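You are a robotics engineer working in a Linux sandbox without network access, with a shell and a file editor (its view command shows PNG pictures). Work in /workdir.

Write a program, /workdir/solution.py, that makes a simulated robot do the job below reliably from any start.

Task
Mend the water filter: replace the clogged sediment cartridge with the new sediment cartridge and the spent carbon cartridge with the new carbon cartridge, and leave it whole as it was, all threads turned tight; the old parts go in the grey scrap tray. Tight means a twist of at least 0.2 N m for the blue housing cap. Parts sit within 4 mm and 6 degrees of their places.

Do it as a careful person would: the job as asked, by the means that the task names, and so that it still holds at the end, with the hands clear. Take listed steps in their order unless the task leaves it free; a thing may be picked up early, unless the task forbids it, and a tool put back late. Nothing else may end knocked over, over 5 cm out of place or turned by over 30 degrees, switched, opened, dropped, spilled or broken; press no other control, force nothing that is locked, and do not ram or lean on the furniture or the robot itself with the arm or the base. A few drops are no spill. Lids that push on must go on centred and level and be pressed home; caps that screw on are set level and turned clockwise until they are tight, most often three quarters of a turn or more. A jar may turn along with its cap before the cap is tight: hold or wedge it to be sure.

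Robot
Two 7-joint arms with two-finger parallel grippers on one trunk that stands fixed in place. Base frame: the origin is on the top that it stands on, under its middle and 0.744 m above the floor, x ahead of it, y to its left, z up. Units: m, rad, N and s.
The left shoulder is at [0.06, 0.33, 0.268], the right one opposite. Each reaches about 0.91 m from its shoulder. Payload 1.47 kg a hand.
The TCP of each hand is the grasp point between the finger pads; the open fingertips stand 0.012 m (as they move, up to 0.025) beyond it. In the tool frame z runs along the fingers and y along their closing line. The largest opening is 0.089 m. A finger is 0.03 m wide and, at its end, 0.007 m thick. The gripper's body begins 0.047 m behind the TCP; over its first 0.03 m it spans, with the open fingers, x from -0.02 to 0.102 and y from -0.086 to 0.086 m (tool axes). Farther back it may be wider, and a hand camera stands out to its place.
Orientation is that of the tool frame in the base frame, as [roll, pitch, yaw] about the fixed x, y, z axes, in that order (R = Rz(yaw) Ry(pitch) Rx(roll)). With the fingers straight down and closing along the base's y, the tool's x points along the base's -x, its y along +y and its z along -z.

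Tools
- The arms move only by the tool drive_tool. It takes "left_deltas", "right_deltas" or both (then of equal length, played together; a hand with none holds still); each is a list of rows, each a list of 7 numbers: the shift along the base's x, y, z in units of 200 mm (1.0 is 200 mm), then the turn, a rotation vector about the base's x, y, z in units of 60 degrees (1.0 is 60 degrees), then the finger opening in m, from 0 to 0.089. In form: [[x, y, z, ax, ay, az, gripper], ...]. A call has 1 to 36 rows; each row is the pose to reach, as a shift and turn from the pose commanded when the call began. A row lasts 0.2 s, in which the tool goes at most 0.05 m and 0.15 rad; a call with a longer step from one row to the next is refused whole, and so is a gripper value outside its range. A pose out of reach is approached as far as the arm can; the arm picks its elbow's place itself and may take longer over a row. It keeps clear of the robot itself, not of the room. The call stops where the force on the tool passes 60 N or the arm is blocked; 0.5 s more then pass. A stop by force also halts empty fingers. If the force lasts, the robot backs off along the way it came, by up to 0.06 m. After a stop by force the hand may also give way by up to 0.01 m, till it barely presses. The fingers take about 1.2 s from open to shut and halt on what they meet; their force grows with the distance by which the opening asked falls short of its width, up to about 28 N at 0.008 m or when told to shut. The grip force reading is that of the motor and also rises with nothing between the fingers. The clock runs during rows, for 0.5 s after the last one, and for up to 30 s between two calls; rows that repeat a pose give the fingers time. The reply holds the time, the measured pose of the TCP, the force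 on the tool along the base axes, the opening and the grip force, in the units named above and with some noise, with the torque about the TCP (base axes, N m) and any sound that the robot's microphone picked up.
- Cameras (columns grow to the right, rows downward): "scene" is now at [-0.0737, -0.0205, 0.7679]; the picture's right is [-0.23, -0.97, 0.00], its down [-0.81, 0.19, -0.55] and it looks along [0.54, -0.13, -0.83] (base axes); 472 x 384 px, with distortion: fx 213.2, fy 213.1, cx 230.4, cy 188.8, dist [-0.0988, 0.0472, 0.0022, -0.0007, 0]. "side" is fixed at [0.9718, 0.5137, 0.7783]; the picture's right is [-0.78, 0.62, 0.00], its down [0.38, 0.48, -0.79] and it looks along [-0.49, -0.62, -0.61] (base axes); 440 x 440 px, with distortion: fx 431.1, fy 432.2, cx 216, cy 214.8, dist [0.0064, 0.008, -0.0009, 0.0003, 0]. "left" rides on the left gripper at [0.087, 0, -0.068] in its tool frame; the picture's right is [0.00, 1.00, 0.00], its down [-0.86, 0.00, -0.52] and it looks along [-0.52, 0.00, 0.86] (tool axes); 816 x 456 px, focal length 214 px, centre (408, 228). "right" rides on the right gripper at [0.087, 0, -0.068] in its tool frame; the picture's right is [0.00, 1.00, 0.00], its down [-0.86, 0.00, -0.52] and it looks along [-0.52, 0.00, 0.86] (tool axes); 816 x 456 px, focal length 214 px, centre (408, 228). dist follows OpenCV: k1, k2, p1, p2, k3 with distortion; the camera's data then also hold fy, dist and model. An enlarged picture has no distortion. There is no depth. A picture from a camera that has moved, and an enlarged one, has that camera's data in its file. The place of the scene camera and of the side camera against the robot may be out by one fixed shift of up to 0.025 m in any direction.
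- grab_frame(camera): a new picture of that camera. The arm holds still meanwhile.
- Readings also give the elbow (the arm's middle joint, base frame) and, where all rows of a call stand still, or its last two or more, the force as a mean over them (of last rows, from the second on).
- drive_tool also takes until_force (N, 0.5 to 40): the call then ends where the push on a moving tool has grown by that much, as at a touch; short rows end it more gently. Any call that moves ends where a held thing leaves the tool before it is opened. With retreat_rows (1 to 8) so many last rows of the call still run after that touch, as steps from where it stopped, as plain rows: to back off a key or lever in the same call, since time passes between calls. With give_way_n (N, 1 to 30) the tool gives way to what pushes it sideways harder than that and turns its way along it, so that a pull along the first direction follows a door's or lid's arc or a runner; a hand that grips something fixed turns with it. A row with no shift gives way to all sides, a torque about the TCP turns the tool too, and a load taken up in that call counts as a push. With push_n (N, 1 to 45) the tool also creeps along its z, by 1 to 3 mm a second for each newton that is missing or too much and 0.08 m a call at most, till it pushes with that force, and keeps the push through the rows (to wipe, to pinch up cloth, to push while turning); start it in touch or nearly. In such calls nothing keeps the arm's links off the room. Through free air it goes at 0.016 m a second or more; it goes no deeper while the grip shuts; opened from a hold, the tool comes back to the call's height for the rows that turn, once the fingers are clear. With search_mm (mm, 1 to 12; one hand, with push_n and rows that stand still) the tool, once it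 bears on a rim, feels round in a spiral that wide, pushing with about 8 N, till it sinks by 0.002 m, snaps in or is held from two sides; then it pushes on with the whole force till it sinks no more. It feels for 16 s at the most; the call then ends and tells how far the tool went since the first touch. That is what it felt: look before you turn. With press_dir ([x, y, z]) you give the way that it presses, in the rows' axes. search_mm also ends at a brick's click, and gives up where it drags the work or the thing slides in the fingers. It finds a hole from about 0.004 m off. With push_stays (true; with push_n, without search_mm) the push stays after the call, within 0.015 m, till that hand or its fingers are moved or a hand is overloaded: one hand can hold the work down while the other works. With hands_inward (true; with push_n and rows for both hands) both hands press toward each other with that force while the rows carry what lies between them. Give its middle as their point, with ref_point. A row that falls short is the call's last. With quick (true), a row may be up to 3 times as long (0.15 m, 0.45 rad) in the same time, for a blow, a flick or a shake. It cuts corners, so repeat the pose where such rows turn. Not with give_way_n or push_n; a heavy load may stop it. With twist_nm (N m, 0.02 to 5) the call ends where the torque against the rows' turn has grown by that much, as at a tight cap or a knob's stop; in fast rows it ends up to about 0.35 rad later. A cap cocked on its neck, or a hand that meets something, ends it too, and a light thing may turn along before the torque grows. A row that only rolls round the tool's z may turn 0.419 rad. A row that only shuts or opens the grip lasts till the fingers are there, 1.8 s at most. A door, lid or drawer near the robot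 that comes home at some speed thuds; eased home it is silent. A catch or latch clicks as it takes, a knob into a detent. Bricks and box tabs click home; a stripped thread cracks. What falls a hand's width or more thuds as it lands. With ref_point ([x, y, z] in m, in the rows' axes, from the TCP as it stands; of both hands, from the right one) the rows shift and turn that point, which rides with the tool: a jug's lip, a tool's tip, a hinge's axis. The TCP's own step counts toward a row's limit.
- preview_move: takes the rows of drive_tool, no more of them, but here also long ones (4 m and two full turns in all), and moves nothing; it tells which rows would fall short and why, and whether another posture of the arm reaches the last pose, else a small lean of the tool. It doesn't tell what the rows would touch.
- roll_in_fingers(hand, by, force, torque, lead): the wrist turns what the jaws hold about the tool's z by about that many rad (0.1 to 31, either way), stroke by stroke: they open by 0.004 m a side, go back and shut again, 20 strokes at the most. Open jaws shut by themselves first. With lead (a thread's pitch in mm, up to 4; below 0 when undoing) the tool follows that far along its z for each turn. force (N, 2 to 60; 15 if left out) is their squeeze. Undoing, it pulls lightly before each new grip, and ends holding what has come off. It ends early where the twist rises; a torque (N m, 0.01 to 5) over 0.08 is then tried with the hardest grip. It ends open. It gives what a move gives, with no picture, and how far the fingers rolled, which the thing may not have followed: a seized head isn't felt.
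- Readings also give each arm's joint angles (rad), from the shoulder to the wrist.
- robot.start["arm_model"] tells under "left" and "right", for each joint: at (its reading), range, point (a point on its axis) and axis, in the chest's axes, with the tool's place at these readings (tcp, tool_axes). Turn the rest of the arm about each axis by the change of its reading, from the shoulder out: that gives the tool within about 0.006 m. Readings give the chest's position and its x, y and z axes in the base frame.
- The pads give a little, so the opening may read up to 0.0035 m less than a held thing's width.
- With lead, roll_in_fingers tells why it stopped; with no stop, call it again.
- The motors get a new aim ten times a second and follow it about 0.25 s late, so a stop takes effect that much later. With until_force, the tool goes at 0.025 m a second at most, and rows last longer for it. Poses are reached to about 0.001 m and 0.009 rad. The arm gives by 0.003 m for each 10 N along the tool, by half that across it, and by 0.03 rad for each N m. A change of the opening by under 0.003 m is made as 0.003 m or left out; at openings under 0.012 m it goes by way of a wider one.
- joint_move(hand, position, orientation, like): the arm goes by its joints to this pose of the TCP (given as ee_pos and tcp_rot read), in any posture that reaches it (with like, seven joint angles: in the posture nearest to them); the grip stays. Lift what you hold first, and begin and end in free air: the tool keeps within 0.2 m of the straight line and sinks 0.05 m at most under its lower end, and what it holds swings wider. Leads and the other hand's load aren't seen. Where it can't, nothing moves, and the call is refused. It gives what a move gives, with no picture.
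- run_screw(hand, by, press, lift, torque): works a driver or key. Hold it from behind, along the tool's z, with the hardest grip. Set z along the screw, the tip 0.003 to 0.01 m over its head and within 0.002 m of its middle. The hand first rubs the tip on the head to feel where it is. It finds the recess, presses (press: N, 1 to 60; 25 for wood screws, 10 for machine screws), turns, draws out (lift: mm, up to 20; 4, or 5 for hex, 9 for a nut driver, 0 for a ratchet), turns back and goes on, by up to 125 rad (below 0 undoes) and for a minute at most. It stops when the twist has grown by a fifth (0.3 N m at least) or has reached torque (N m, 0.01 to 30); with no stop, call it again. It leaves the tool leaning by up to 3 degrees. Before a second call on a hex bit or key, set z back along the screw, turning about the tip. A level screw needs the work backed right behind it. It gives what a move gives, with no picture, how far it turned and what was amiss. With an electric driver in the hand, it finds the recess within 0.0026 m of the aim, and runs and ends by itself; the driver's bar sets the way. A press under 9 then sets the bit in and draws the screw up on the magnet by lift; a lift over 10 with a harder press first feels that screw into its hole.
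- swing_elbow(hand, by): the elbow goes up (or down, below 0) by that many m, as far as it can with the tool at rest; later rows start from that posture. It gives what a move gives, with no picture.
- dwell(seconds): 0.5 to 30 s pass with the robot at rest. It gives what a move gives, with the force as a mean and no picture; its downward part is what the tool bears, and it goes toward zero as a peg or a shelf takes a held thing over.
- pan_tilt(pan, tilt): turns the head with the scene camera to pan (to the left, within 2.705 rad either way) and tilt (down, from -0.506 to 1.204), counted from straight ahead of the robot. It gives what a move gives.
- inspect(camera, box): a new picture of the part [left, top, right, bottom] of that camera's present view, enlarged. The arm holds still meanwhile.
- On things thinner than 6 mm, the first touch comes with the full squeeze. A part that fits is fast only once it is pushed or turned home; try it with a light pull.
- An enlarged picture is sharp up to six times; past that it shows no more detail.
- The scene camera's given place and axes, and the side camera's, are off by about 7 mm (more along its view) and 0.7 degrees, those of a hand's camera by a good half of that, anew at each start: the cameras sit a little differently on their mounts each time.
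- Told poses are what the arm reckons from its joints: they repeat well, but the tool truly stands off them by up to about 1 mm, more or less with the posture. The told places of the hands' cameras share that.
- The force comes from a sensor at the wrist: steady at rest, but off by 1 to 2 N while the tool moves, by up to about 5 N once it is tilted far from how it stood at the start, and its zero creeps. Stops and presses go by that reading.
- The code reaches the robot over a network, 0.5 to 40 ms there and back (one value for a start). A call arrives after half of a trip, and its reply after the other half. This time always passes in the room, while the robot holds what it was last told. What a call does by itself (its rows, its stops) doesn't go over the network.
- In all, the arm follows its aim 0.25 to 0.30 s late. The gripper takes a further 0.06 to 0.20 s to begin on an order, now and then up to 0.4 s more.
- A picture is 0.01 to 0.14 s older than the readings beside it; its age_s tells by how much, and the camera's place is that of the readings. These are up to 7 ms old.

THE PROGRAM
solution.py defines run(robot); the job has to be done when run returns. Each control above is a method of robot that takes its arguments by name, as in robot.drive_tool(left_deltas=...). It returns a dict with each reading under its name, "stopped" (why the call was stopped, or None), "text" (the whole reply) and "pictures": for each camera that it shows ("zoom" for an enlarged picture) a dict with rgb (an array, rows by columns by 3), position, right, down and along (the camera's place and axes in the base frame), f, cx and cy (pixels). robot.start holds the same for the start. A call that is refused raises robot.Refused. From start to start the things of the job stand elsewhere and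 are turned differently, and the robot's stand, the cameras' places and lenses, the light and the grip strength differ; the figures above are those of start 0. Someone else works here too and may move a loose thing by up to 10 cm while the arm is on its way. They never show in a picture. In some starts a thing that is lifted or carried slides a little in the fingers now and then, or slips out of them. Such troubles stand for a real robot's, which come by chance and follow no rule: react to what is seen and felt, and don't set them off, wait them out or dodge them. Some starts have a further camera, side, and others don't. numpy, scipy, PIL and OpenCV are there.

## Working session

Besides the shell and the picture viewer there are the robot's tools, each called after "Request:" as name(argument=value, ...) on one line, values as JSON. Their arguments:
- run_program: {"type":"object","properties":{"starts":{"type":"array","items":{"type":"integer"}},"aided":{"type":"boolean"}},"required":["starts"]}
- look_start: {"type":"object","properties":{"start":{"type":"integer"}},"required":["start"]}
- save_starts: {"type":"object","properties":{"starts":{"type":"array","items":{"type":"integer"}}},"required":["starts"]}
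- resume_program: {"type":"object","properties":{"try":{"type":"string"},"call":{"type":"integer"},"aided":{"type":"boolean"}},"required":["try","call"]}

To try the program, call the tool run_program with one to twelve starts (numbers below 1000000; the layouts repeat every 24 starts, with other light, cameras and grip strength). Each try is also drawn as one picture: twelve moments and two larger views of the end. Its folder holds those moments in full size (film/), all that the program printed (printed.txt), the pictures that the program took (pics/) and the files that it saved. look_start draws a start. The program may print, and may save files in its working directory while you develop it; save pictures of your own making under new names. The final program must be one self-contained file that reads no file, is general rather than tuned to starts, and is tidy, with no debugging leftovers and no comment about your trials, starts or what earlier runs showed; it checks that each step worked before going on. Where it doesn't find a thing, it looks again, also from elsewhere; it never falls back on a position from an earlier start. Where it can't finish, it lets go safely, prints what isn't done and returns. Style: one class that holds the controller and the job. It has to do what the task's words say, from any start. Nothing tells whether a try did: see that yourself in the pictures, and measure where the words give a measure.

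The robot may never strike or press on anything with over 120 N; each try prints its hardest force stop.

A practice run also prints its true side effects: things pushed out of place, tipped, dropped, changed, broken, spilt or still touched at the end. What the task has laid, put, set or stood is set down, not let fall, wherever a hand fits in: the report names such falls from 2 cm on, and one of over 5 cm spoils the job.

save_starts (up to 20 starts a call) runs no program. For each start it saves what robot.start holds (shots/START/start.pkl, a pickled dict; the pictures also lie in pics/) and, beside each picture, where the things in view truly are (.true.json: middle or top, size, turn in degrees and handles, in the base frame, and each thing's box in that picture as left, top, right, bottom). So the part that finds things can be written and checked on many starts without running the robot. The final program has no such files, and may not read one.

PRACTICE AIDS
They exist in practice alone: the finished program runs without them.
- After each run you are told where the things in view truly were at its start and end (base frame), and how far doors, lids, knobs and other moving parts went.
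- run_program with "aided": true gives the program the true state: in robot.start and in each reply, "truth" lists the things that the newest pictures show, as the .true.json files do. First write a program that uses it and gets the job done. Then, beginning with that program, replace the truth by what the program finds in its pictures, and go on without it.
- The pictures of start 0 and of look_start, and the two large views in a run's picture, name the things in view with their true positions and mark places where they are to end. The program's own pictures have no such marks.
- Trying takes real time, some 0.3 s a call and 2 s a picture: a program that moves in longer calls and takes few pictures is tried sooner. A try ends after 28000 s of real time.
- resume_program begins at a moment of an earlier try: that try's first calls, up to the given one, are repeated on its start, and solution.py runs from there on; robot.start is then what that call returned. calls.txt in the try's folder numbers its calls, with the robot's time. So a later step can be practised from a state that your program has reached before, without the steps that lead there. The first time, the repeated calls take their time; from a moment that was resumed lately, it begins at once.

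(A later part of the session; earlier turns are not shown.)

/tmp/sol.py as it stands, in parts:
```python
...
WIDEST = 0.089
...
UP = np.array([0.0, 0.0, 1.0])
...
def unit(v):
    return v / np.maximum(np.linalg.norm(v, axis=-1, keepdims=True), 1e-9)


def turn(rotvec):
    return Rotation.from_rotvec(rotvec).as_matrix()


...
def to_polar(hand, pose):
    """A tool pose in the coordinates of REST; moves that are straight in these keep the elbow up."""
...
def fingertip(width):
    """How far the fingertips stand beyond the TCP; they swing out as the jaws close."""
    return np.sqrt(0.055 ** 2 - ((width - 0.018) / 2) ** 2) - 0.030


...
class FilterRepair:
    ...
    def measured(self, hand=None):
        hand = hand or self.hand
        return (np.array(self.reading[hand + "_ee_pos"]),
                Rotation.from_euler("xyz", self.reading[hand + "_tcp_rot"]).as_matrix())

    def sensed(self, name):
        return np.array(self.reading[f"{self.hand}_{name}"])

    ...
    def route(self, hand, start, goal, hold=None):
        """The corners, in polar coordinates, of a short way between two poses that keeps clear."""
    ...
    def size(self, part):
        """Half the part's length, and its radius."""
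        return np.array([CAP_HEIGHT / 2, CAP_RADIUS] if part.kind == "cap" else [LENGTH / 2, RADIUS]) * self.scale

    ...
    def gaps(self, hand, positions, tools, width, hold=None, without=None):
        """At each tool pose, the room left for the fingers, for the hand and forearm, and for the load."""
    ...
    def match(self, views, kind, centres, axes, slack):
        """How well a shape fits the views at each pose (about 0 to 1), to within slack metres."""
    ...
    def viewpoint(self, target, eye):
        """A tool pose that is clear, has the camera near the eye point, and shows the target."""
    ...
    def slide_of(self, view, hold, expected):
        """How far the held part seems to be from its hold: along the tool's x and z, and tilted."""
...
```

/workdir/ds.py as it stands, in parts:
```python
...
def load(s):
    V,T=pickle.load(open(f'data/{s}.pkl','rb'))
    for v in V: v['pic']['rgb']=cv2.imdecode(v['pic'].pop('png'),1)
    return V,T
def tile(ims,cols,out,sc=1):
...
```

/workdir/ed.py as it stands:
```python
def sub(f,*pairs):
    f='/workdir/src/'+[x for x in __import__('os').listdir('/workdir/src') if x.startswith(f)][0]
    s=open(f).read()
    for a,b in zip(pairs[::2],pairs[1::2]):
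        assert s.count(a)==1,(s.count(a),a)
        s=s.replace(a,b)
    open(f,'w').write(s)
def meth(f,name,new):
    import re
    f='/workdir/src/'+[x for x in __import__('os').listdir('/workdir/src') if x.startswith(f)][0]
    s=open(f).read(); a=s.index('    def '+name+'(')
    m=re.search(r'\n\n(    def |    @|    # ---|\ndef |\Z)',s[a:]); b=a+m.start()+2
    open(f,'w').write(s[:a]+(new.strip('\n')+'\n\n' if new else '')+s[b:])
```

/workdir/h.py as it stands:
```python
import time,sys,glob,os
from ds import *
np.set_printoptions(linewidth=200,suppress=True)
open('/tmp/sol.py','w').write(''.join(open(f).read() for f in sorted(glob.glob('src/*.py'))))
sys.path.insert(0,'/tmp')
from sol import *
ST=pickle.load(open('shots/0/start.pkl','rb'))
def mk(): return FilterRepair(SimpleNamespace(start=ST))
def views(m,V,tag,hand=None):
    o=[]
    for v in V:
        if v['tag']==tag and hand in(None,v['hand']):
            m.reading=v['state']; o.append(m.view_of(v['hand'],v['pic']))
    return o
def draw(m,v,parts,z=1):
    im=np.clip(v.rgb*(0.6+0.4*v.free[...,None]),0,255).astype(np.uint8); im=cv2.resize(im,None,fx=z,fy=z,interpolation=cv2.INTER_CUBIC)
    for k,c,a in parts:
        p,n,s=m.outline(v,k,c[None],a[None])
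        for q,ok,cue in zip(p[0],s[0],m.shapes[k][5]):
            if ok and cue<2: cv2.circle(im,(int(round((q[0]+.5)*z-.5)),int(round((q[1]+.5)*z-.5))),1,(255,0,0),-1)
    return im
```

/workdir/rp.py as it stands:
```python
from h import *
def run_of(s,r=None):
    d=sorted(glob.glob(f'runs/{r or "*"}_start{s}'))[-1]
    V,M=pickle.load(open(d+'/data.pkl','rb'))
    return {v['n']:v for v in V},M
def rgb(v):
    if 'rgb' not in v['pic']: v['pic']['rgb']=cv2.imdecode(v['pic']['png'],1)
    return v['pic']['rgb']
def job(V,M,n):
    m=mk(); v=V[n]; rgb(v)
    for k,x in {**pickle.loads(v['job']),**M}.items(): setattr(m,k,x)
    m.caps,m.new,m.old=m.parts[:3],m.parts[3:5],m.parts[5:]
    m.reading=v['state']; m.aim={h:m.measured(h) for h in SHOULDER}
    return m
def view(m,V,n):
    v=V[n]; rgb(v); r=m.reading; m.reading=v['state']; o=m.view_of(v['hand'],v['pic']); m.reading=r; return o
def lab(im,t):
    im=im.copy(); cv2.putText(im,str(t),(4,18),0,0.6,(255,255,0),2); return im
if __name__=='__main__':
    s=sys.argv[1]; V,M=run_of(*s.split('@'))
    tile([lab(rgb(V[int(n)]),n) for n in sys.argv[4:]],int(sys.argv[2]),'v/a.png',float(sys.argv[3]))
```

View /workdir/v/a.png

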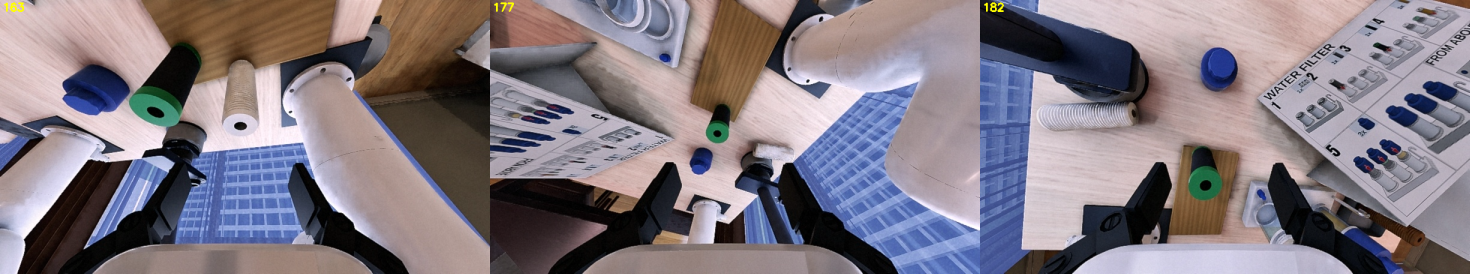

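```bash
cd /workdir && cat > t8.py <<'E'
from rp import *
V,M=run_of(0); print(list(V)[:14]); print(ST['pictures']['scene']['position'])
m=job(V,M,list(V)[8]); m.reading=V[19]['state']; m.hand='right'
print(m.measured()[0])
part=m.new[0]; along=0.17*unit(part.axis*[1,1,0]); side=0.5*np.cross(UP,along)
for off in (along,-along,side,-side):
    eye=(part.centre+off)*[1,1,0]+(0.27+0.5*part.centre[2])*UP
    p=m.viewpoint(part.centre,eye)
    print(eye.round(3),p[0].round(3),to_polar('right',p).round(2),np.round(m.gaps('right',p[0][None],p[1][None],WIDEST),3).ravel(), m.route('right',m.measured(),p) is not None)
E
python3 t8.py; sed -n 28,45p runs/013_start0/log.txt | cut -c1-200; for s in 0 1 2 3 4 5 6 7 8 9 10; do python3 -c "
import pickle;d=pickle.load(open('shots/$s/start.pkl','rb'));print(d['pictures']['scene']['position'],d['head pan, tilt'] if 'head pan, tilt' in d else '')"; done
```

```text
[4, 6, 8, 10, 13, 15, 17, 19, 21, 23, 27, 29, 33, 35]
[-0.0737 -0.0205  0.7679]
[ 0.2774 -0.0821  0.3805]
[ 0.288 -0.048  0.301] [ 0.208 -0.147  0.233] [ 0.89  0.24  0.23  0.   -0.    0.  ] [0.096 0.048] True
[ 0.009 -0.242  0.301] [-0.07  -0.197  0.26 ] [ 2.34  0.19  0.26 -0.1  -0.39 -0.8 ] [0.065 0.043] False
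[ 0.1   -0.075  0.301] [ 0.17  -0.126  0.233] [ 1.07  0.23  0.23  0.   -0.    1.44] [0.095 0.05 ] True
[ 0.197 -0.215  0.301] [ 0.146 -0.144  0.233] [ 1.14  0.21  0.23  0.   -0.   -2.09] [0.084 0.05 ] True
  #20 . r t59.3 p[0.2084, -0.1472, 0.2334] psi0.001 F[-0.3, 0.1, 0.0] T[-0.02, -0.04, 0.0] w0.0888 g0.0 ez0.46   
  #21 pic 
  #22 . r t62.6 p[0.171, -0.1263, 0.2332] psi1.440 F[0.0, 0.1, -0.2] T[0.0, -0.01, 0.0] w0.0888 g0.0 ez0.49   
  #23 pic 
  !! locate: there is no free way for the arm
Trouble: there is no free way for the arm.
> recover
 #24 . r t64.0 p[0.1711, -0.1262, 0.2334] psi1.438 F[-0.1, 0.0, -0.2] T[0.01, -0.01, 0.0] w0.0888 g0.1 ez0.49   
 #25 . r t65.6 p[0.1706, -0.1262, 0.2989] psi1.436 F[-0.1, 0.0, -0.3] T[-0.01, -0.02, -0.01] w0.0888 g0.1 ez0.49   
> prepare 0
 > locate <new sediment cartridge [ 0.1483 -0.1448  0.0626] [0.45 0.31 0.84]>
  #26 . r t68.8 p[0.2083, -0.146, 0.2326] psi-0.007 F[-0.1, 0.2, -0.2] T[-0.01, -0.03, 0.0] w0.0888 g0.1 ez0.46   
  #27 pic 
  #28 . r t72.2 p[0.1702, -0.1257, 0.2332] psi1.444 F[0.0, -0.1, -0.3] T[0.02, -0.01, -0.01] w0.0888 g0.1 ez0.48   
  #29 pic 
  !! locate: there is no free way for the arm
Trouble: there is no free way for the arm.
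> recover
[-0.0737 -0.0205  0.7679] [-0.234, 0.988]
[-0.0616 -0.0031  0.779 ] [-0.031, 0.871]
[-0.0607 -0.0035  0.78  ] [-0.035, 0.859]
[-0.0622 -0.0039  0.7782] [-0.04, 0.878]
[-0.0599  0.0039  0.7812] [0.04, 0.848]
[-0.0626 -0.0143  0.7789] [-0.145, 0.871]
[-0.0657 -0.0149  0.7753] [-0.155, 0.909]
[-0.062  -0.0101  0.779 ] [-0.103, 0.869]
[-0.0637 -0.0043  0.7763] [-0.045, 0.897]
[-0.0598  0.0037  0.7813] [0.037, 0.846]
[-0.0627 -0.0082  0.7779] [-0.086, 0.881]
```

```bash
cd /workdir && cat > t9.py <<'E'
from rp import *
def true_slide(m,v):
    h=m.held; p,R=m.measured(); best=None
    for t in v['truth'] or []:
        if 'centre' in t and (t['name']==h.part.kind or (h.part.kind=='cap' and t['name']=='blue housing cap')):
            c=(np.array(t['centre'])-p)@R
            if best is None or np.linalg.norm(c)<np.linalg.norm(best[0]): best=(c,t['tilt'])
    return best
for s in sys.argv[1:]:
    V,M=run_of(*s.split('@'))
    for n,v in V.items():
        st=pickle.loads(v['job'])
        if not st['held']: continue
        m=job(V,M,n); t=true_slide(m,v)
        if t is None: continue
        h=m.held; ax=m.measured()[1]@h.axis
        print(s,n,h.part.kind[:9],'hold',h.centre.round(4),'true-hold',(t[0]-h.centre).round(4),'tilt',t[1],round(np.degrees(np.arccos(ax[2]))),'w',m.sensed('width'))
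E
python3 t9.py 0 1 2 5 8 19 20@012 20@011 2>&1 | cut -c1-140
```

```text
0 99 cap hold [0.     0.     0.0419] true-hold [-0.0004  0.     -0.0004] tilt 0 0 w 0.0416
0 103 cap hold [0.     0.     0.0419] true-hold [-0.0006 -0.0001  0.002 ] tilt 0 0 w 0.0413
0 124 clogged s hold [-0.0093  0.      0.0604] true-hold [ 0.0017 -0.0003 -0.001 ] tilt 0 0 w 0.0436
0 127 clogged s hold [-0.0093  0.      0.0604] true-hold [ 0.0013  0.     -0.0016] tilt 0 0 w 0.0436
0 170 new sedim hold [0.0192 0.     0.0598] true-hold [-0.0045  0.0303  0.0552] tilt 32 0 w 0.0408
1 35 new sedim hold [-0.0223  0.      0.0266] true-hold [-0.0004 -0.0005  0.0006] tilt 90 90 w 0.0476
1 39 new sedim hold [-0.022   0.      0.0288] true-hold [ 0.0002 -0.0006 -0.0007] tilt 2 0 w 0.0476
1 93 cap hold [0.     0.     0.0432] true-hold [-0.0006  0.0002 -0.0003] tilt 1 0 w 0.0451
1 97 cap hold [0.     0.     0.0432] true-hold [-0.0009  0.0006  0.0011] tilt 1 0 w 0.0451
1 119 clogged s hold [-0.0099  0.      0.0628] true-hold [ 0.0002  0.     -0.0014] tilt 0 0 w 0.0479
1 123 clogged s hold [-0.0099  0.      0.0628] true-hold [-0.0004 -0.0007 -0.0012] tilt 1 0 w 0.0479
1 144 new sedim hold [0.    0.    0.061] true-hold [ 0.0006  0.0003 -0.0006] tilt 0 0 w 0.0484
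1 147 new sedim hold [0.    0.    0.061] true-hold [ 0.0013 -0.0003  0.0002] tilt 0 0 w 0.0484
1 168 cap hold [0.     0.     0.0432] true-hold [ 0.0004  0.0005 -0.0005] tilt 0 0 w 0.0456
1 171 cap hold [0.     0.     0.0432] true-hold [ 0.0008 -0.0001  0.0073] tilt 0 0 w 0.0451
2 35 new sedim hold [0.0147 0.     0.0285] true-hold [-0.0005  0.0001  0.0006] tilt 90 89 w 0.0445
2 39 new sedim hold [0.0242 0.     0.0575] true-hold [-0.0107  0.0004 -0.0289] tilt 161 0 w 0.0445
2 44 new sedim hold [0.0242 0.     0.0575] true-hold [-0.0101 -0.0002 -0.0281] tilt 161 0 w 0.0445
2 47 new sedim hold [0.0242 0.     0.0575] true-hold [-0.0101 -0.0002 -0.029 ] tilt 161 0 w 0.0445
2 52 new sedim hold [0.0242 0.     0.0575] true-hold [-0.0108  0.0001 -0.0288] tilt 161 0 w 0.0445
2 55 new sedim hold [0.0242 0.     0.0575] true-hold [-0.0101 -0.     -0.029 ] tilt 161 0 w 0.0445
2 60 new sedim hold [0.0242 0.     0.0575] true-hold [-0.0105  0.0001 -0.0284] tilt 161 0 w 0.0445
2 63 new sedim hold [0.0242 0.     0.0575] true-hold [-0.0101 -0.0001 -0.0289] tilt 161 0 w 0.0445
2 68 new sedim hold [0.0242 0.     0.0575] true-hold [-0.01    0.     -0.0285] tilt 133 28 w 0.0445
2 70 new sedim hold [0.0242 0.     0.0575] true-hold [-0.0103  0.     -0.0285] tilt 110 50 w 0.0445
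2 72 new sedim hold [0.0242 0.     0.0575] true-hold [-0.0103  0.0001 -0.0289] tilt 133 27 w 0.0445
2 74 new sedim hold [0.0242 0.     0.0575] true-hold [-0.0106  0.0002 -0.029 ] tilt 133 28 w 0.0445
2 76 new sedim hold [0.0242 0.     0.0575] true-hold [-0.0103  0.0005 -0.0283] tilt 113 48 w 0.0445
2 78 new sedim hold [0.0242 0.     0.0575] true-hold [-0.0104  0.0001 -0.0281] tilt 133 27 w 0.0445
2 80 new sedim hold [0.0242 0.     0.0575] true-hold [-0.0103  0.     -0.0283] tilt 133 27 w 0.0445
2 82 new sedim hold [0.0242 0.     0.0575] true-hold [-0.0099  0.0003 -0.0293] tilt 113 48 w 0.0445
2 84 new sedim hold [0.0242 0.     0.0575] true-hold [-0.0104  0.0004 -0.0289] tilt 133 27 w 0.0445
2 86 new sedim hold [0.0242 0.     0.0575] true-hold [-0.0666 -0.0032  0.1721] tilt 90 27 w 0.0888
2 89 new sedim hold [0.0242 0.     0.0575] true-hold [0.0074 0.2369 0.0994] tilt 90 0 w 0.0888
2 94 new sedim hold [0.0224 0.     0.0581] true-hold [0.0123 0.2359 0.1077] tilt 90 0 w 0.0888
2 97 new sedim hold [0.0224 0.     0.0581] true-hold [0.0068 0.2371 0.0973] tilt 90 0 w 0.0888
2 102 new sedim hold [0.0214 0.     0.0607] true-hold [0.0123 0.2367 0.108 ] tilt 90 0 w 0.0888
2 105 new sedim hold [0.0241 0.     0.0592] true-hold [0.0099 0.236  0.0981] tilt 90 0 w 0.0888
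2 110 new sedim hold [0.0241 0.     0.0592] true-hold [-0.1867  0.2024  0.1647] tilt 90 30 w 0.0888
2 112 new sedim hold [0.0241 0.     0.0592] true-hold [0.0713 0.1372 0.1627] tilt 90 51 w 0.0888
2 114 new sedim hold [0.0241 0.     0.0592] true-hold [-0.0657 -0.0039  0.1659] tilt 90 30 w 0.0888
2 116 new sedim hold [0.0241 0.     0.0592] true-hold [0.0816 0.1667 0.1347] tilt 90 30 w 0.0888
2 119 new sedim hold [0.0241 0.     0.0592] true-hold [-0.0448  0.0383  0.1339] tilt 90 30 w 0.0888
2 122 new sedim hold [0.0241 0.     0.0592] true-hold [-0.0131 -0.16    0.1352] tilt 90 30 w 0.0888
2 126 new sedim hold [0.0241 0.     0.0592] true-hold [-0.0575 -0.0011  0.0172] tilt 90 74 w 0.0888
2 130 new sedim hold [0.0241 0.     0.0592] true-hold [-0.0115 -0.0003 -0.0286] tilt 90 74 w 0.0449
2 133 new sedim hold [0.0147 0.     0.0285] true-hold [-0.0018 -0.0002  0.0011] tilt 90 91 w 0.0449
2 136 new sedim hold [0.0158 0.     0.016 ] true-hold [-0.0035  0.0002  0.0136] tilt 176 0 w 0.0449
2 232 cap hold [0.     0.     0.0422] true-hold [ 0.0006 -0.0007  0.0028] tilt 0 0 w 0.0428
2 236 cap hold [0.     0.     0.0422] true-hold [0.0004 0.0005 0.0025] tilt 0 0 w 0.0428
2 258 clogged s hold [-0.0094  0.      0.0609] true-hold [-0.001  -0.0008  0.0014] tilt 1 0 w 0.0452
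2 263 clogged s hold [-0.0055  0.      0.0726] true-hold [-0.0048  0.0002 -0.0103] tilt 21 0 w 0.0452
2 294 new sedim hold [0.    0.    0.059] true-hold [0.0012 0.0004 0.0017] tilt 180 0 w 0.0449
2 297 new sedim hold [0.    0.    0.059] true-hold [ 0.0009 -0.0001  0.0014] tilt 179 0 w 0.0449
2 300 new sedim hold [0.    0.    0.059] true-hold [ 0.001  -0.0008  0.0014] tilt 158 23 w 0.0449
2 302 new sedim hold [0.    0.    0.059] true-hold [ 0.0013 -0.0004  0.0018] tilt 157 23 w 0.0449
2 324 cap hold [0.     0.     0.0422] true-hold [-0.0008  0.0001  0.0008] tilt 0 0 w 0.0428
2 327 cap hold [0.     0.     0.0422] true-hold [ 0.0005 -0.0002  0.0016] tilt 0 0 w 0.0428
5 36 new sedim hold [-0.0167  0.      0.024 ] true-hold [-0.0021 -0.001   0.0004] tilt 90 89 w 0.0428
5 39 new sedim hold [-0.0184  0.      0.0248] true-hold [ 0.0012 -0.0008 -0.0003] tilt 0 0 w 0.0428
5 75 cap hold [0.     0.     0.0418] true-hold [ 0.0015  0.0005 -0.0036] tilt 0 1 w 0.0415
5 79 cap hold [0.     0.     0.0418] true-hold [ 0.0011 -0.0009 -0.0027] tilt 1 0 w 0.0415
5 99 clogged s hold [-0.0093  0.      0.0602] true-hold [-0.0003 -0.001  -0.0032] tilt 0 0 w 0.0437
5 102 clogged s hold [-0.0093  0.      0.0602] true-hold [-0.0006 -0.0014 -0.0035] tilt 0 0 w 0.0437
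5 123 new sedim hold [0.     0.     0.0583] true-hold [ 0.0006 -0.0009 -0.0039] tilt 0 0 w 0.0437
5 126 new sedim hold [0.     0.     0.0583] true-hold [-0.001  -0.0002 -0.003 ] tilt 0 0 w 0.0437
5 148 cap hold [0.     0.     0.0418] true-hold [ 0.0004 -0.0008 -0.0032] tilt 0 0 w 0.0415
5 151 cap hold [0.     0.     0.0418] true-hold [-0.0001 -0.001  -0.0036] tilt 0 0 w 0.0415
8 53 cap hold [0.    0.    0.042] true-hold [-0.0003  0.0003  0.    ] tilt 0 0 w 0.042
8 56 cap hold [0.    0.    0.042] true-hold [ 0.0004  0.0002 -0.0001] tilt 0 0 w 0.042
8 76 clogged s hold [-0.0094  0.      0.0606] true-hold [ 0.0002  0.0002 -0.0005] tilt 0 0 w 0.0437
8 79 clogged s hold [-0.0121  0.      0.0614] true-hold [ 0.0026  0.0002 -0.0009] tilt 2 1 w 0.0437
8 101 new sedim hold [0.     0.     0.0587] true-hold [ 0.0004 -0.0004 -0.0002] tilt 0 0 w 0.0437
8 104 new sedim hold [0.     0.     0.0587] true-hold [-0.0002 -0.0005 -0.0003] tilt 0 0 w 0.0437
8 125 cap hold [0.    0.    0.042] true-hold [ 0.0007  0.0009 -0.0008] tilt 0 0 w 0.042
8 128 cap hold [0.    0.    0.042] true-hold [ 0.0001 -0.0007 -0.0001] tilt 0 0 w 0.042
19 37 new sedim hold [0.0133 0.     0.0273] true-hold [ 0.0005 -0.0003  0.0007] tilt 90 89 w 0.0428
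19 41 new sedim hold [0.0138 0.     0.0242] true-hold [0.0006 0.0006 0.0039] tilt 1 0 w 0.0428
19 64 new carbo hold [-0.0164  0.      0.0239] true-hold [-0.0003 -0.0001  0.    ] tilt 90 90 w 0.0428
19 67 new carbo hold [-0.0164  0.      0.0239] true-hold [-0.0002  0.0006  0.0001] tilt 180 0 w 0.0428
```

```bash
cd /workdir && cat > t10.py <<'E'
# in-hand estimator test: no-slide and synthetic slides
from rp import *
import copy
from multiprocessing import Pool
cv2.setNumThreads(1)
def cases(s):
    V,M=run_of(*s.split('@')); ns=list(V); out=[]; cur=None
    for i,n in enumerate(ns):
        st=pickle.loads(V[n]['job']); h=st['held']
        if not h or abs(V[n]['state'][V[n]['hand']+'_width']-h.width)>0.004 or V[n]['state'][V[n]['hand']+'_grasp_force']<10: cur=None; continue
        if cur is None: cur=(ns[i-1],h)
        out.append((cur[0],n,cur[1]))
    return V,M,out
def end_err(h,sl):
    piv=fingertip(h.width)*UP/2; sw=turn(sl[2]*np.array([0,1,0]))
    c=piv+sw@(h.centre-piv)+[sl[0],0,sl[1]]; a=sw@h.axis
    return c,a
def one(s):
    V,M,C=cases(s); rng=np.random.default_rng(1); o=[]
    for r,n,h in C[:14]:
        m=job(V,M,r); seen=m.slide_of(view(m,V,r),h,np.zeros(3))
        m=job(V,M,n); v=view(m,V,n); d=m.slide_of(v,h,seen)-seen
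        errs=[]
        for k in range(3):
            sl=rng.uniform(-1,1,3)*[0.005,0.01,0.2]
            h2=copy.copy(h); h2.centre,h2.axis=end_err(h,sl)
            e=m.slide_of(v,h2,seen)-seen; c,a=end_err(h2,e); L=m.size(h.part)[0]
            errs.append(np.linalg.norm((c-L*a)-(h.centre-L*h.axis))*1000)
        o.append((s,n,h.part.kind[:9],seen*[1e3,1e3,57],d*[1e3,1e3,57],np.array(errs)))
    return o
if __name__=='__main__':
    with Pool(6) as p: R=sum(p.map(one,sys.argv[1:]),[])
    for r in R:
        if np.abs(r[3]).max()>4.5 or np.abs(r[4]).max()>2.5 or r[5].max()>4: print(r[0],r[1],r[2],'seen',r[3].round(1),'d',r[4].round(1),'synth',r[5].round(1))
    for k in sorted({r[2] for r in R}):
        E=np.concatenate([r[5] for r in R if r[2]==k]); D=np.array([r[4] for r in R if r[2]==k])
        print(k,len(D),'rms d',np.sqrt((D**2).mean(0)).round(2),'synth med %.1f >4: %.2f'%(np.median(E),(E>4).mean()))
E
nproc; time python3 t10.py 0 1 2 5 8 19 | tail -60
```

```text
2
0 99 cap seen [-1.9 -0.7  1.3] d [-1.   0.5  1. ] synth [33.4 10.1  0.5]
0 103 cap seen [-1.9 -0.7  1.3] d [-0.1  2.8 -0.1] synth [3.6 2.6 2.1]
0 124 clogged s seen [-1.6  0.5  0.1] d [0.5 0.  1. ] synth [8.8 2.8 4. ]
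0 127 clogged s seen [-1.6  0.5  0.1] d [0.4 0.2 1. ] synth [ 2.2 11.   2.2]
1 35 new sedim seen [-1.   1.3 -1.1] d [-0.2  1.7  1.5] synth [5.5 1.  3.1]
1 93 cap seen [ 1.2 -1.9 -0.3] d [-3.9  2.   3.1] synth [2.2 2.8 1.4]
1 119 clogged s seen [ 0.9 -1.8  2.2] d [-1.   0.4 -1.6] synth [4.5 6.8 4.2]
1 123 clogged s seen [ 0.9 -1.8  2.2] d [-1.1  1.  -1.6] synth [4.3 5.1 5.9]
1 144 new sedim seen [ 0.7 -2.1  0.8] d [-0.9  1.5 -0.2] synth [ 9.4  6.6 10.3]
1 147 new sedim seen [ 0.7 -2.1  0.8] d [-0.6  0.8 -0. ] synth [6.4 2.5 3.6]
1 171 cap seen [ 0.7 -1.6  0.5] d [-0.6  5.7 -0.2] synth [5.7 5.6 5.5]
2 35 new sedim seen [ 0.   1.1 -1. ] d [-1.9 -2.9  0.3] synth [48.4 29.8 44.7]
2 39 new sedim seen [ 0.   1.1 -1. ] d [-0.1  1.7 -0.3] synth [1.7 4.3 4.8]
2 44 new sedim seen [ 0.   1.1 -1. ] d [ 0.   1.9 -0. ] synth [13.9  9.   2.6]
2 47 new sedim seen [ 0.   1.1 -1. ] d [-0.4  0.8  0.1] synth [14.6 12.9  4.2]
2 52 new sedim seen [ 0.   1.1 -1. ] d [-0.3  1.4 -0.2] synth [ 4.9  4.2 13.6]
2 55 new sedim seen [ 0.   1.1 -1. ] d [-0.2  0.8  0.1] synth [ 1.5  1.6 12.6]
2 60 new sedim seen [ 0.   1.1 -1. ] d [-0.1  2.4 -0.7] synth [17.   8.  15.5]
2 63 new sedim seen [ 0.   1.1 -1. ] d [-0.1  3.  -0.9] synth [7.9 4.9 4.9]
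2 68 new sedim seen [ 0.   1.1 -1. ] d [-0.2  1.1 -0.2] synth [10.4  5.8  8.6]
2 70 new sedim seen [ 0.   1.1 -1. ] d [-0.5  1.8 -0.1] synth [13.6 19.1  7.9]
2 72 new sedim seen [ 0.   1.1 -1. ] d [ 0.3  1.3 -0.4] synth [ 1.1  8.2 15. ]
2 74 new sedim seen [ 0.   1.1 -1. ] d [ 0.2  2.8 -0.8] synth [ 3.9 13.3 15.8]
2 76 new sedim seen [ 0.   1.1 -1. ] d [-0.2  0.1  0.3] synth [ 1.  12.5  3.8]
2 78 new sedim seen [ 0.   1.1 -1. ] d [-0.4  1.8 -0.4] synth [2.9 4.5 5.8]
5 36 new sedim seen [ 3.3 -3.3  1.4] d [-1.3  1.3 -1.7] synth [8.  2.9 4.3]
5 39 new sedim seen [ 3.3 -3.3  1.4] d [-6.7 16.9  5.4] synth [5.5 7.3 3.6]
5 75 cap seen [ 0.2 -0.2 -1.4] d [-2.2  1.1  2.1] synth [2.9 3.9 7.8]
5 79 cap seen [ 0.2 -0.2 -1.4] d [ 2.3 -1.8  0.4] synth [ 3.5 10.4  6.6]
5 99 clogged s seen [ 0.2 -1.5  0.8] d [-1.   1.  -0.6] synth [5.5 9.3 6.8]
5 102 clogged s seen [ 0.2 -1.5  0.8] d [-0.8  0.7 -0.5] synth [4.3 6.3 4.5]
5 123 new sedim seen [-0.2 -0.3  0.8] d [-1.2  0.7  0.5] synth [6.1 8.9 6.8]
5 126 new sedim seen [-0.2 -0.3  0.8] d [-1.2  0.5  0.3] synth [ 7.4 10.8  1.7]
5 148 cap seen [-0.4 -1.3 -0.3] d [ 0.4 -0.   0.3] synth [1.9 3.  6.5]
5 151 cap seen [-0.4 -1.3 -0.3] d [-3.4  1.7  2.4] synth [0.9 1.3 0.6]
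8 76 clogged s seen [ 0.5 -0.5  1.9] d [-1.9  1.  -0.9] synth [4.1 3.8 4.2]
8 79 clogged s seen [ 0.5 -0.5  1.9] d [-2.6  1.7 -0.8] synth [4.  4.4 4.6]
19 37 new sedim seen [ 0.3 -0.9  0.6] d [ 0.5 -3.2  0.3] synth [16.8  3.5  4. ]
19 41 new sedim seen [ 0.3 -0.9  0.6] d [ 0.4 -4.   0.6] synth [1.2 7.8 5.2]
19 64 new carbo seen [ 0.2 -2.4  0.6] d [ 0.4 -0.3 -0.1] synth [ 2.1 65.3  6. ]
19 67 new carbo seen [ 0.2 -2.4  0.6] d [ 0.2  0.2 -0.1] synth [5.9 9.  8.3]
cap 14 rms d [1.71 1.97 1.23] synth med 1.9 >4: 0.21
clogged s 8 rms d [1.36 0.89 1.08] synth med 4.4 >4: 0.83
new carbo 2 rms d [0.34 0.26 0.13] synth med 7.1 >4: 0.83
new sedim 26 rms d [1.48 3.78 1.21] synth med 5.5 >4: 0.65
real	0m17.901s
user	0m33.196s
sys	0m0.513s
```

```bash
cd /workdir && cat > t11.py <<'E'
from rp import *
ims=[]
for s,ns in (('0',(99,103,124,127)),('1',(39,144,147,171)),('5',(36,39,123,126)),('19',(37,64,67)),('8',(76,))):
    V,M=run_of(s)
    for n in ns: ims.append(lab(rgb(V[n])[:,258:558],f'{s}:{n}'))
tile(ims,6,'v/a.png',0.85)
E
python3 t11.py
```

```text
(no output)
```

View /workdir/v/a.png

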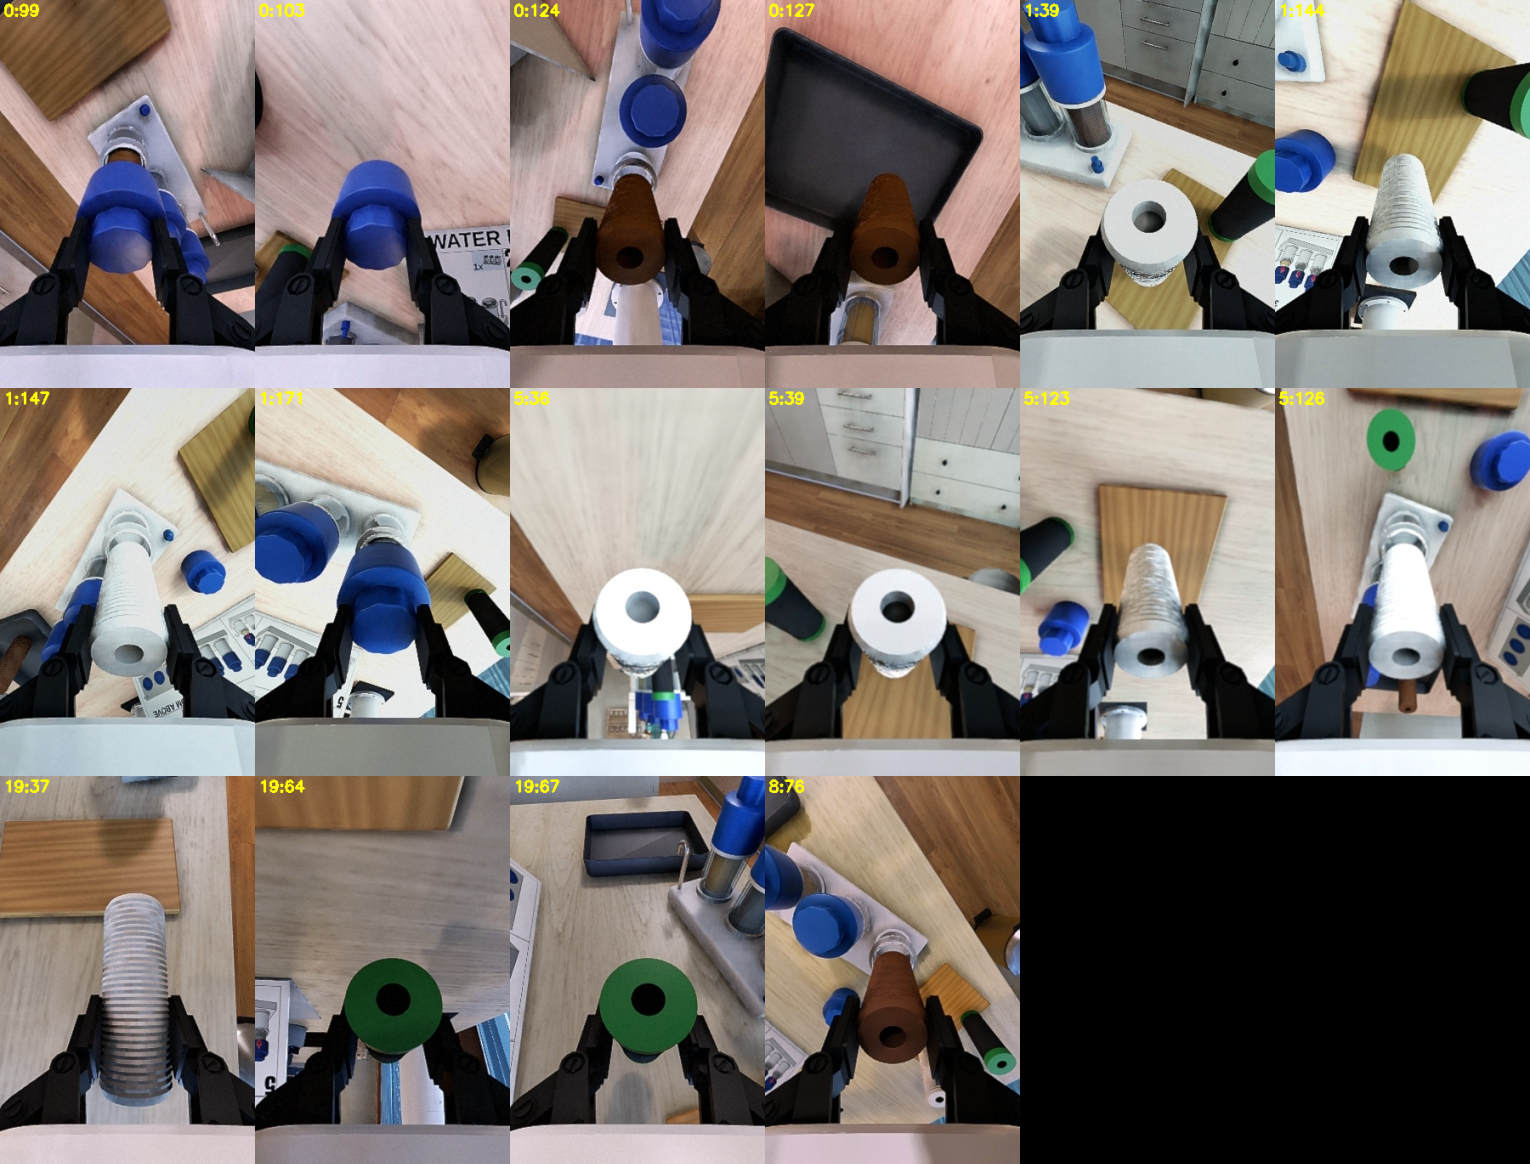

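```bash
cd /workdir && python3 - <<'E'
from ed import *
meth('60','slide_of','''
    def sag_of(self, view, hold):
        """How far the held part seems to have slid down between the pads, in tool axes."""
        position, tool = self.measured()
        depths = np.arange(-0.006, 0.022, 0.0005)
        slides = depths[:, None] * unit(-tool[2] * [1, 0, 1])
        poses = position + (hold.centre + slides) @ tool.T, tool @ hold.axis
        score = sum(self.match([view], hold.part.kind, *poses, slack) for slack in (0.001, 0.002))
        return slides[np.argmax(score * (1 - 12 * np.abs(depths)))]
''')
E
cat > t10.py <<'E'
from rp import *
import copy
from multiprocessing import Pool
cv2.setNumThreads(1)
def cases(s):
    V,M=run_of(*s.split('@')); ns=list(V); out=[]; cur=None
    for i,n in enumerate(ns):
        st=pickle.loads(V[n]['job']); h=st['held']
        if not h or abs(V[n]['state'][V[n]['hand']+'_width']-h.width)>0.004 or V[n]['state'][V[n]['hand']+'_grasp_force']<10: cur=None; continue
        if cur is None: cur=(ns[i-1],h)
        out.append((cur[0],n,cur[1]))
    return V,M,out
def one(s):
    V,M,C=cases(s); o=[]
    for r,n,h in C[:14]:
        m=job(V,M,n); v=view(m,V,n); g=unit(-m.measured()[1][2]*[1,0,1]); errs=[]
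        for d in (0,0.003,0.006,0.012):
            h2=copy.copy(h); h2.centre=h.centre-d*g
            errs.append((m.sag_of(v,h2)@g-d)*1000)
        o.append((s,n,h.part.kind[:9],np.array(errs)))
    return o
if __name__=='__main__':
    with Pool(2) as p: R=sum(p.map(one,sys.argv[1:]),[])
    for r in R:
        if np.abs(r[3]).max()>2: print(*r[:3],r[3].round(1))
    print(len(R))
E
time python3 t10.py 0 1 2 5 8 19 | tail -60
```

```text
0 99 cap [-4. -4. -4. -4.]
1 93 cap [-2. -2. -5. -5.]
1 119 clogged s [-2. -2. -2. -3.]
1 171 cap [3.5 3.5 3.5 3.5]
2 35 new sedim [-6.  -8.  -8.  -9.5]
2 44 new sedim [ 2. -2. -2. -3.]
2 52 new sedim [ 2.   2.  -3.5  2. ]
2 60 new sedim [-3.5 -3.5 -3.5 -3.5]
2 63 new sedim [ 2. -2. -2. -2.]
2 68 new sedim [  1.5  -2.5  -9.5 -10.5]
2 72 new sedim [ -6.   -6.   -7.5 -10. ]
2 74 new sedim [ -3.   -3.   -4.  -13.5]
2 78 new sedim [ -4.5  -4.5 -10.  -10. ]
8 53 cap [-0.5 -3.  -3.5 -3.5]
8 56 cap [-0.5 -2.5 -2.5 -2.5]
8 125 cap [ 0.  -2.5 -2.5 -2.5]
19 37 new sedim [-3.5 -3.5 -3.5 -3.5]
19 41 new sedim [3. 3. 3. 3.]
50
real	0m3.321s
user	0m5.982s
sys	0m0.201s
```

```bash
cd /workdir && python3 -c "
import json,glob,os
for d in sorted(glob.glob('shots/*'),key=lambda d:int(d[6:])):
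    T={}
    for f in glob.glob(d+'/pics/*.true.json')+glob.glob(d+'/*.true.json'):
        for t in json.load(open(f))['things']:
            if 'centre' in t: T[(t['name'],tuple(t['centre']))]=t
    print(d[6:],[t['yaw'] for t in T.values() if 'three' in t['name']],[(t['yaw'],t['centre'][2]) for t in T.values() if 'cap' in t['name']],end=' | ')
"; tail -c 1500 runs/013_start8/printed.txt; ls runs/013_start8
```

```text
0 [2.0] [(2.0, 0.141), (2.0, 0.141), (2.0, 0.141)] | 1 [104.0] [(-123.0, 0.151), (-19.0, 0.152), (104.0, 0.149)] | 2 [85.0] [(85.0, 0.143), (166.0, 0.144), (85.0, 0.143)] | 3 [80.0] [(80.0, 0.151), (-85.0, 0.153), (80.0, 0.151)] | 4 [86.0] [(-118.0, 0.157), (-113.0, 0.157), (86.0, 0.155)] | 5 [70.0] [(-160.0, 0.145), (167.0, 0.144), (70.0, 0.143)] | 6 [55.0] [(161.0, 0.141), (84.0, 0.141), (55.0, 0.14)] | 7 [100.0] [(100.0, 0.142), (-135.0, 0.143), (100.0, 0.142)] | 8 [100.0] [(-140.0, 0.144), (-130.0, 0.144), (100.0, 0.142)] | 9 [52.0] [(52.0, 0.135), (110.0, 0.135), (52.0, 0.135)] | 10 [112.0] [(-130.0, 0.151), (168.0, 0.15), (112.0, 0.149)] | 11 [97.0] [(-108.0, 0.152), (97.0, 0.151), (97.0, 0.151)] | 12 [77.0] [(77.0, 0.141), (77.0, 0.141), (77.0, 0.141)] | 13 [99.0] [(-93.0, 0.157), (99.0, 0.155), (99.0, 0.155)] | 14 [106.0] [(145.0, 0.145), (-110.0, 0.146), (106.0, 0.145)] | 16 [7.0] [(7.0, 0.147), (7.0, 0.147), (7.0, 0.147)] | 17 [9.0] [(75.0, 0.137), (9.0, 0.136), (9.0, 0.136)] | 18 [101.0] [(101.0, 0.13), (-80.0, 0.132), (101.0, 0.13)] | 19 [98.0] [(141.0, 0.143), (-150.0, 0.143), (98.0, 0.142)] | 20 [89.0] [(-117.0, 0.142), (-102.0, 0.142), (89.0, 0.14)] | 21 [74.0] [(74.0, 0.148), (148.0, 0.149), (74.0, 0.148)] | 22 [72.0] [(72.0, 0.143), (72.0, 0.143), (72.0, 0.143)] | 23 [-14.0] [(-179.0, 0.149), (-14.0, 0.146), (-14.0, 0.146)] | 24 [1.0] [(1.0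, 0.141), (1.0, 0.141), (1.0, 0.141)] | 25 [104.0] [(-123.0, 0.151), (-19.0, 0.152), (104.0, 0.149)] | 26 [85.0] [(85.0, 0.143), (166.0, 0.144), (85.0, 0.143)] | 27 [80.0] [(80.0, 0.151), (-85.0, 0.153), (80.0, 0.151)] | 34 [112.0] [(-130.0, 0.151), (168.0, 0.15), (112.0, 0.149)] | 39 [32.0] [(32.0, 0.142), (32.0, 0.142), (32.0, 0.142)] | 40 [7.0] [(7.0, 0.147), (7.0, 0.147), (7.0, 0.147)] | 47 [-14.0] [(-179.0, 0.149), (-14.0, 0.146), (-14.0, 0.146)] | 48 [2.0] [(2.0, 0.141), (2.0, 0.141), (2.0, 0.141)] | 49 [104.0] [(-123.0, 0.151), (-19.0, 0.152), (104.0, 0.149)] | 50 [85.0] [(85.0, 0.143), (166.0, 0.144), (85.0, 0.143)] | 51 [80.0] [(80.0, 0.151), (-85.0, 0.153), (80.0, 0.151)] | 58 [112.0] [(-130.0, 0.151), (168.0, 0.15), (112.0, 0.149)] | 63 [32.0] [(32.0, 0.142), (32.0, 0.142), (32.0, 0.142)] | 64 [7.0] [(7.0, 0.147), (7.0, 0.147), (7.0, 0.147)] | 71 [-14.0] [(-179.0, 0.149), (-14.0, 0.146), (-14.0, 0.146)] | Trouble: the sediment housing's cap does not come tight. | Trouble: the sediment housing's cap does not come tight. | Trouble: the sediment housing's cap does not come tight. | Trouble: the sediment housing's cap does not come tight. | Trouble: the sediment housing's cap does not come tight. | Trouble: the sediment housing's cap does not come tight. | FAILED close_housing 0 |  sim 1157.9 wall 1441
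calls.txt
data.pkl
film
film.png
log.txt
pics
printed.txt
solution.py
```

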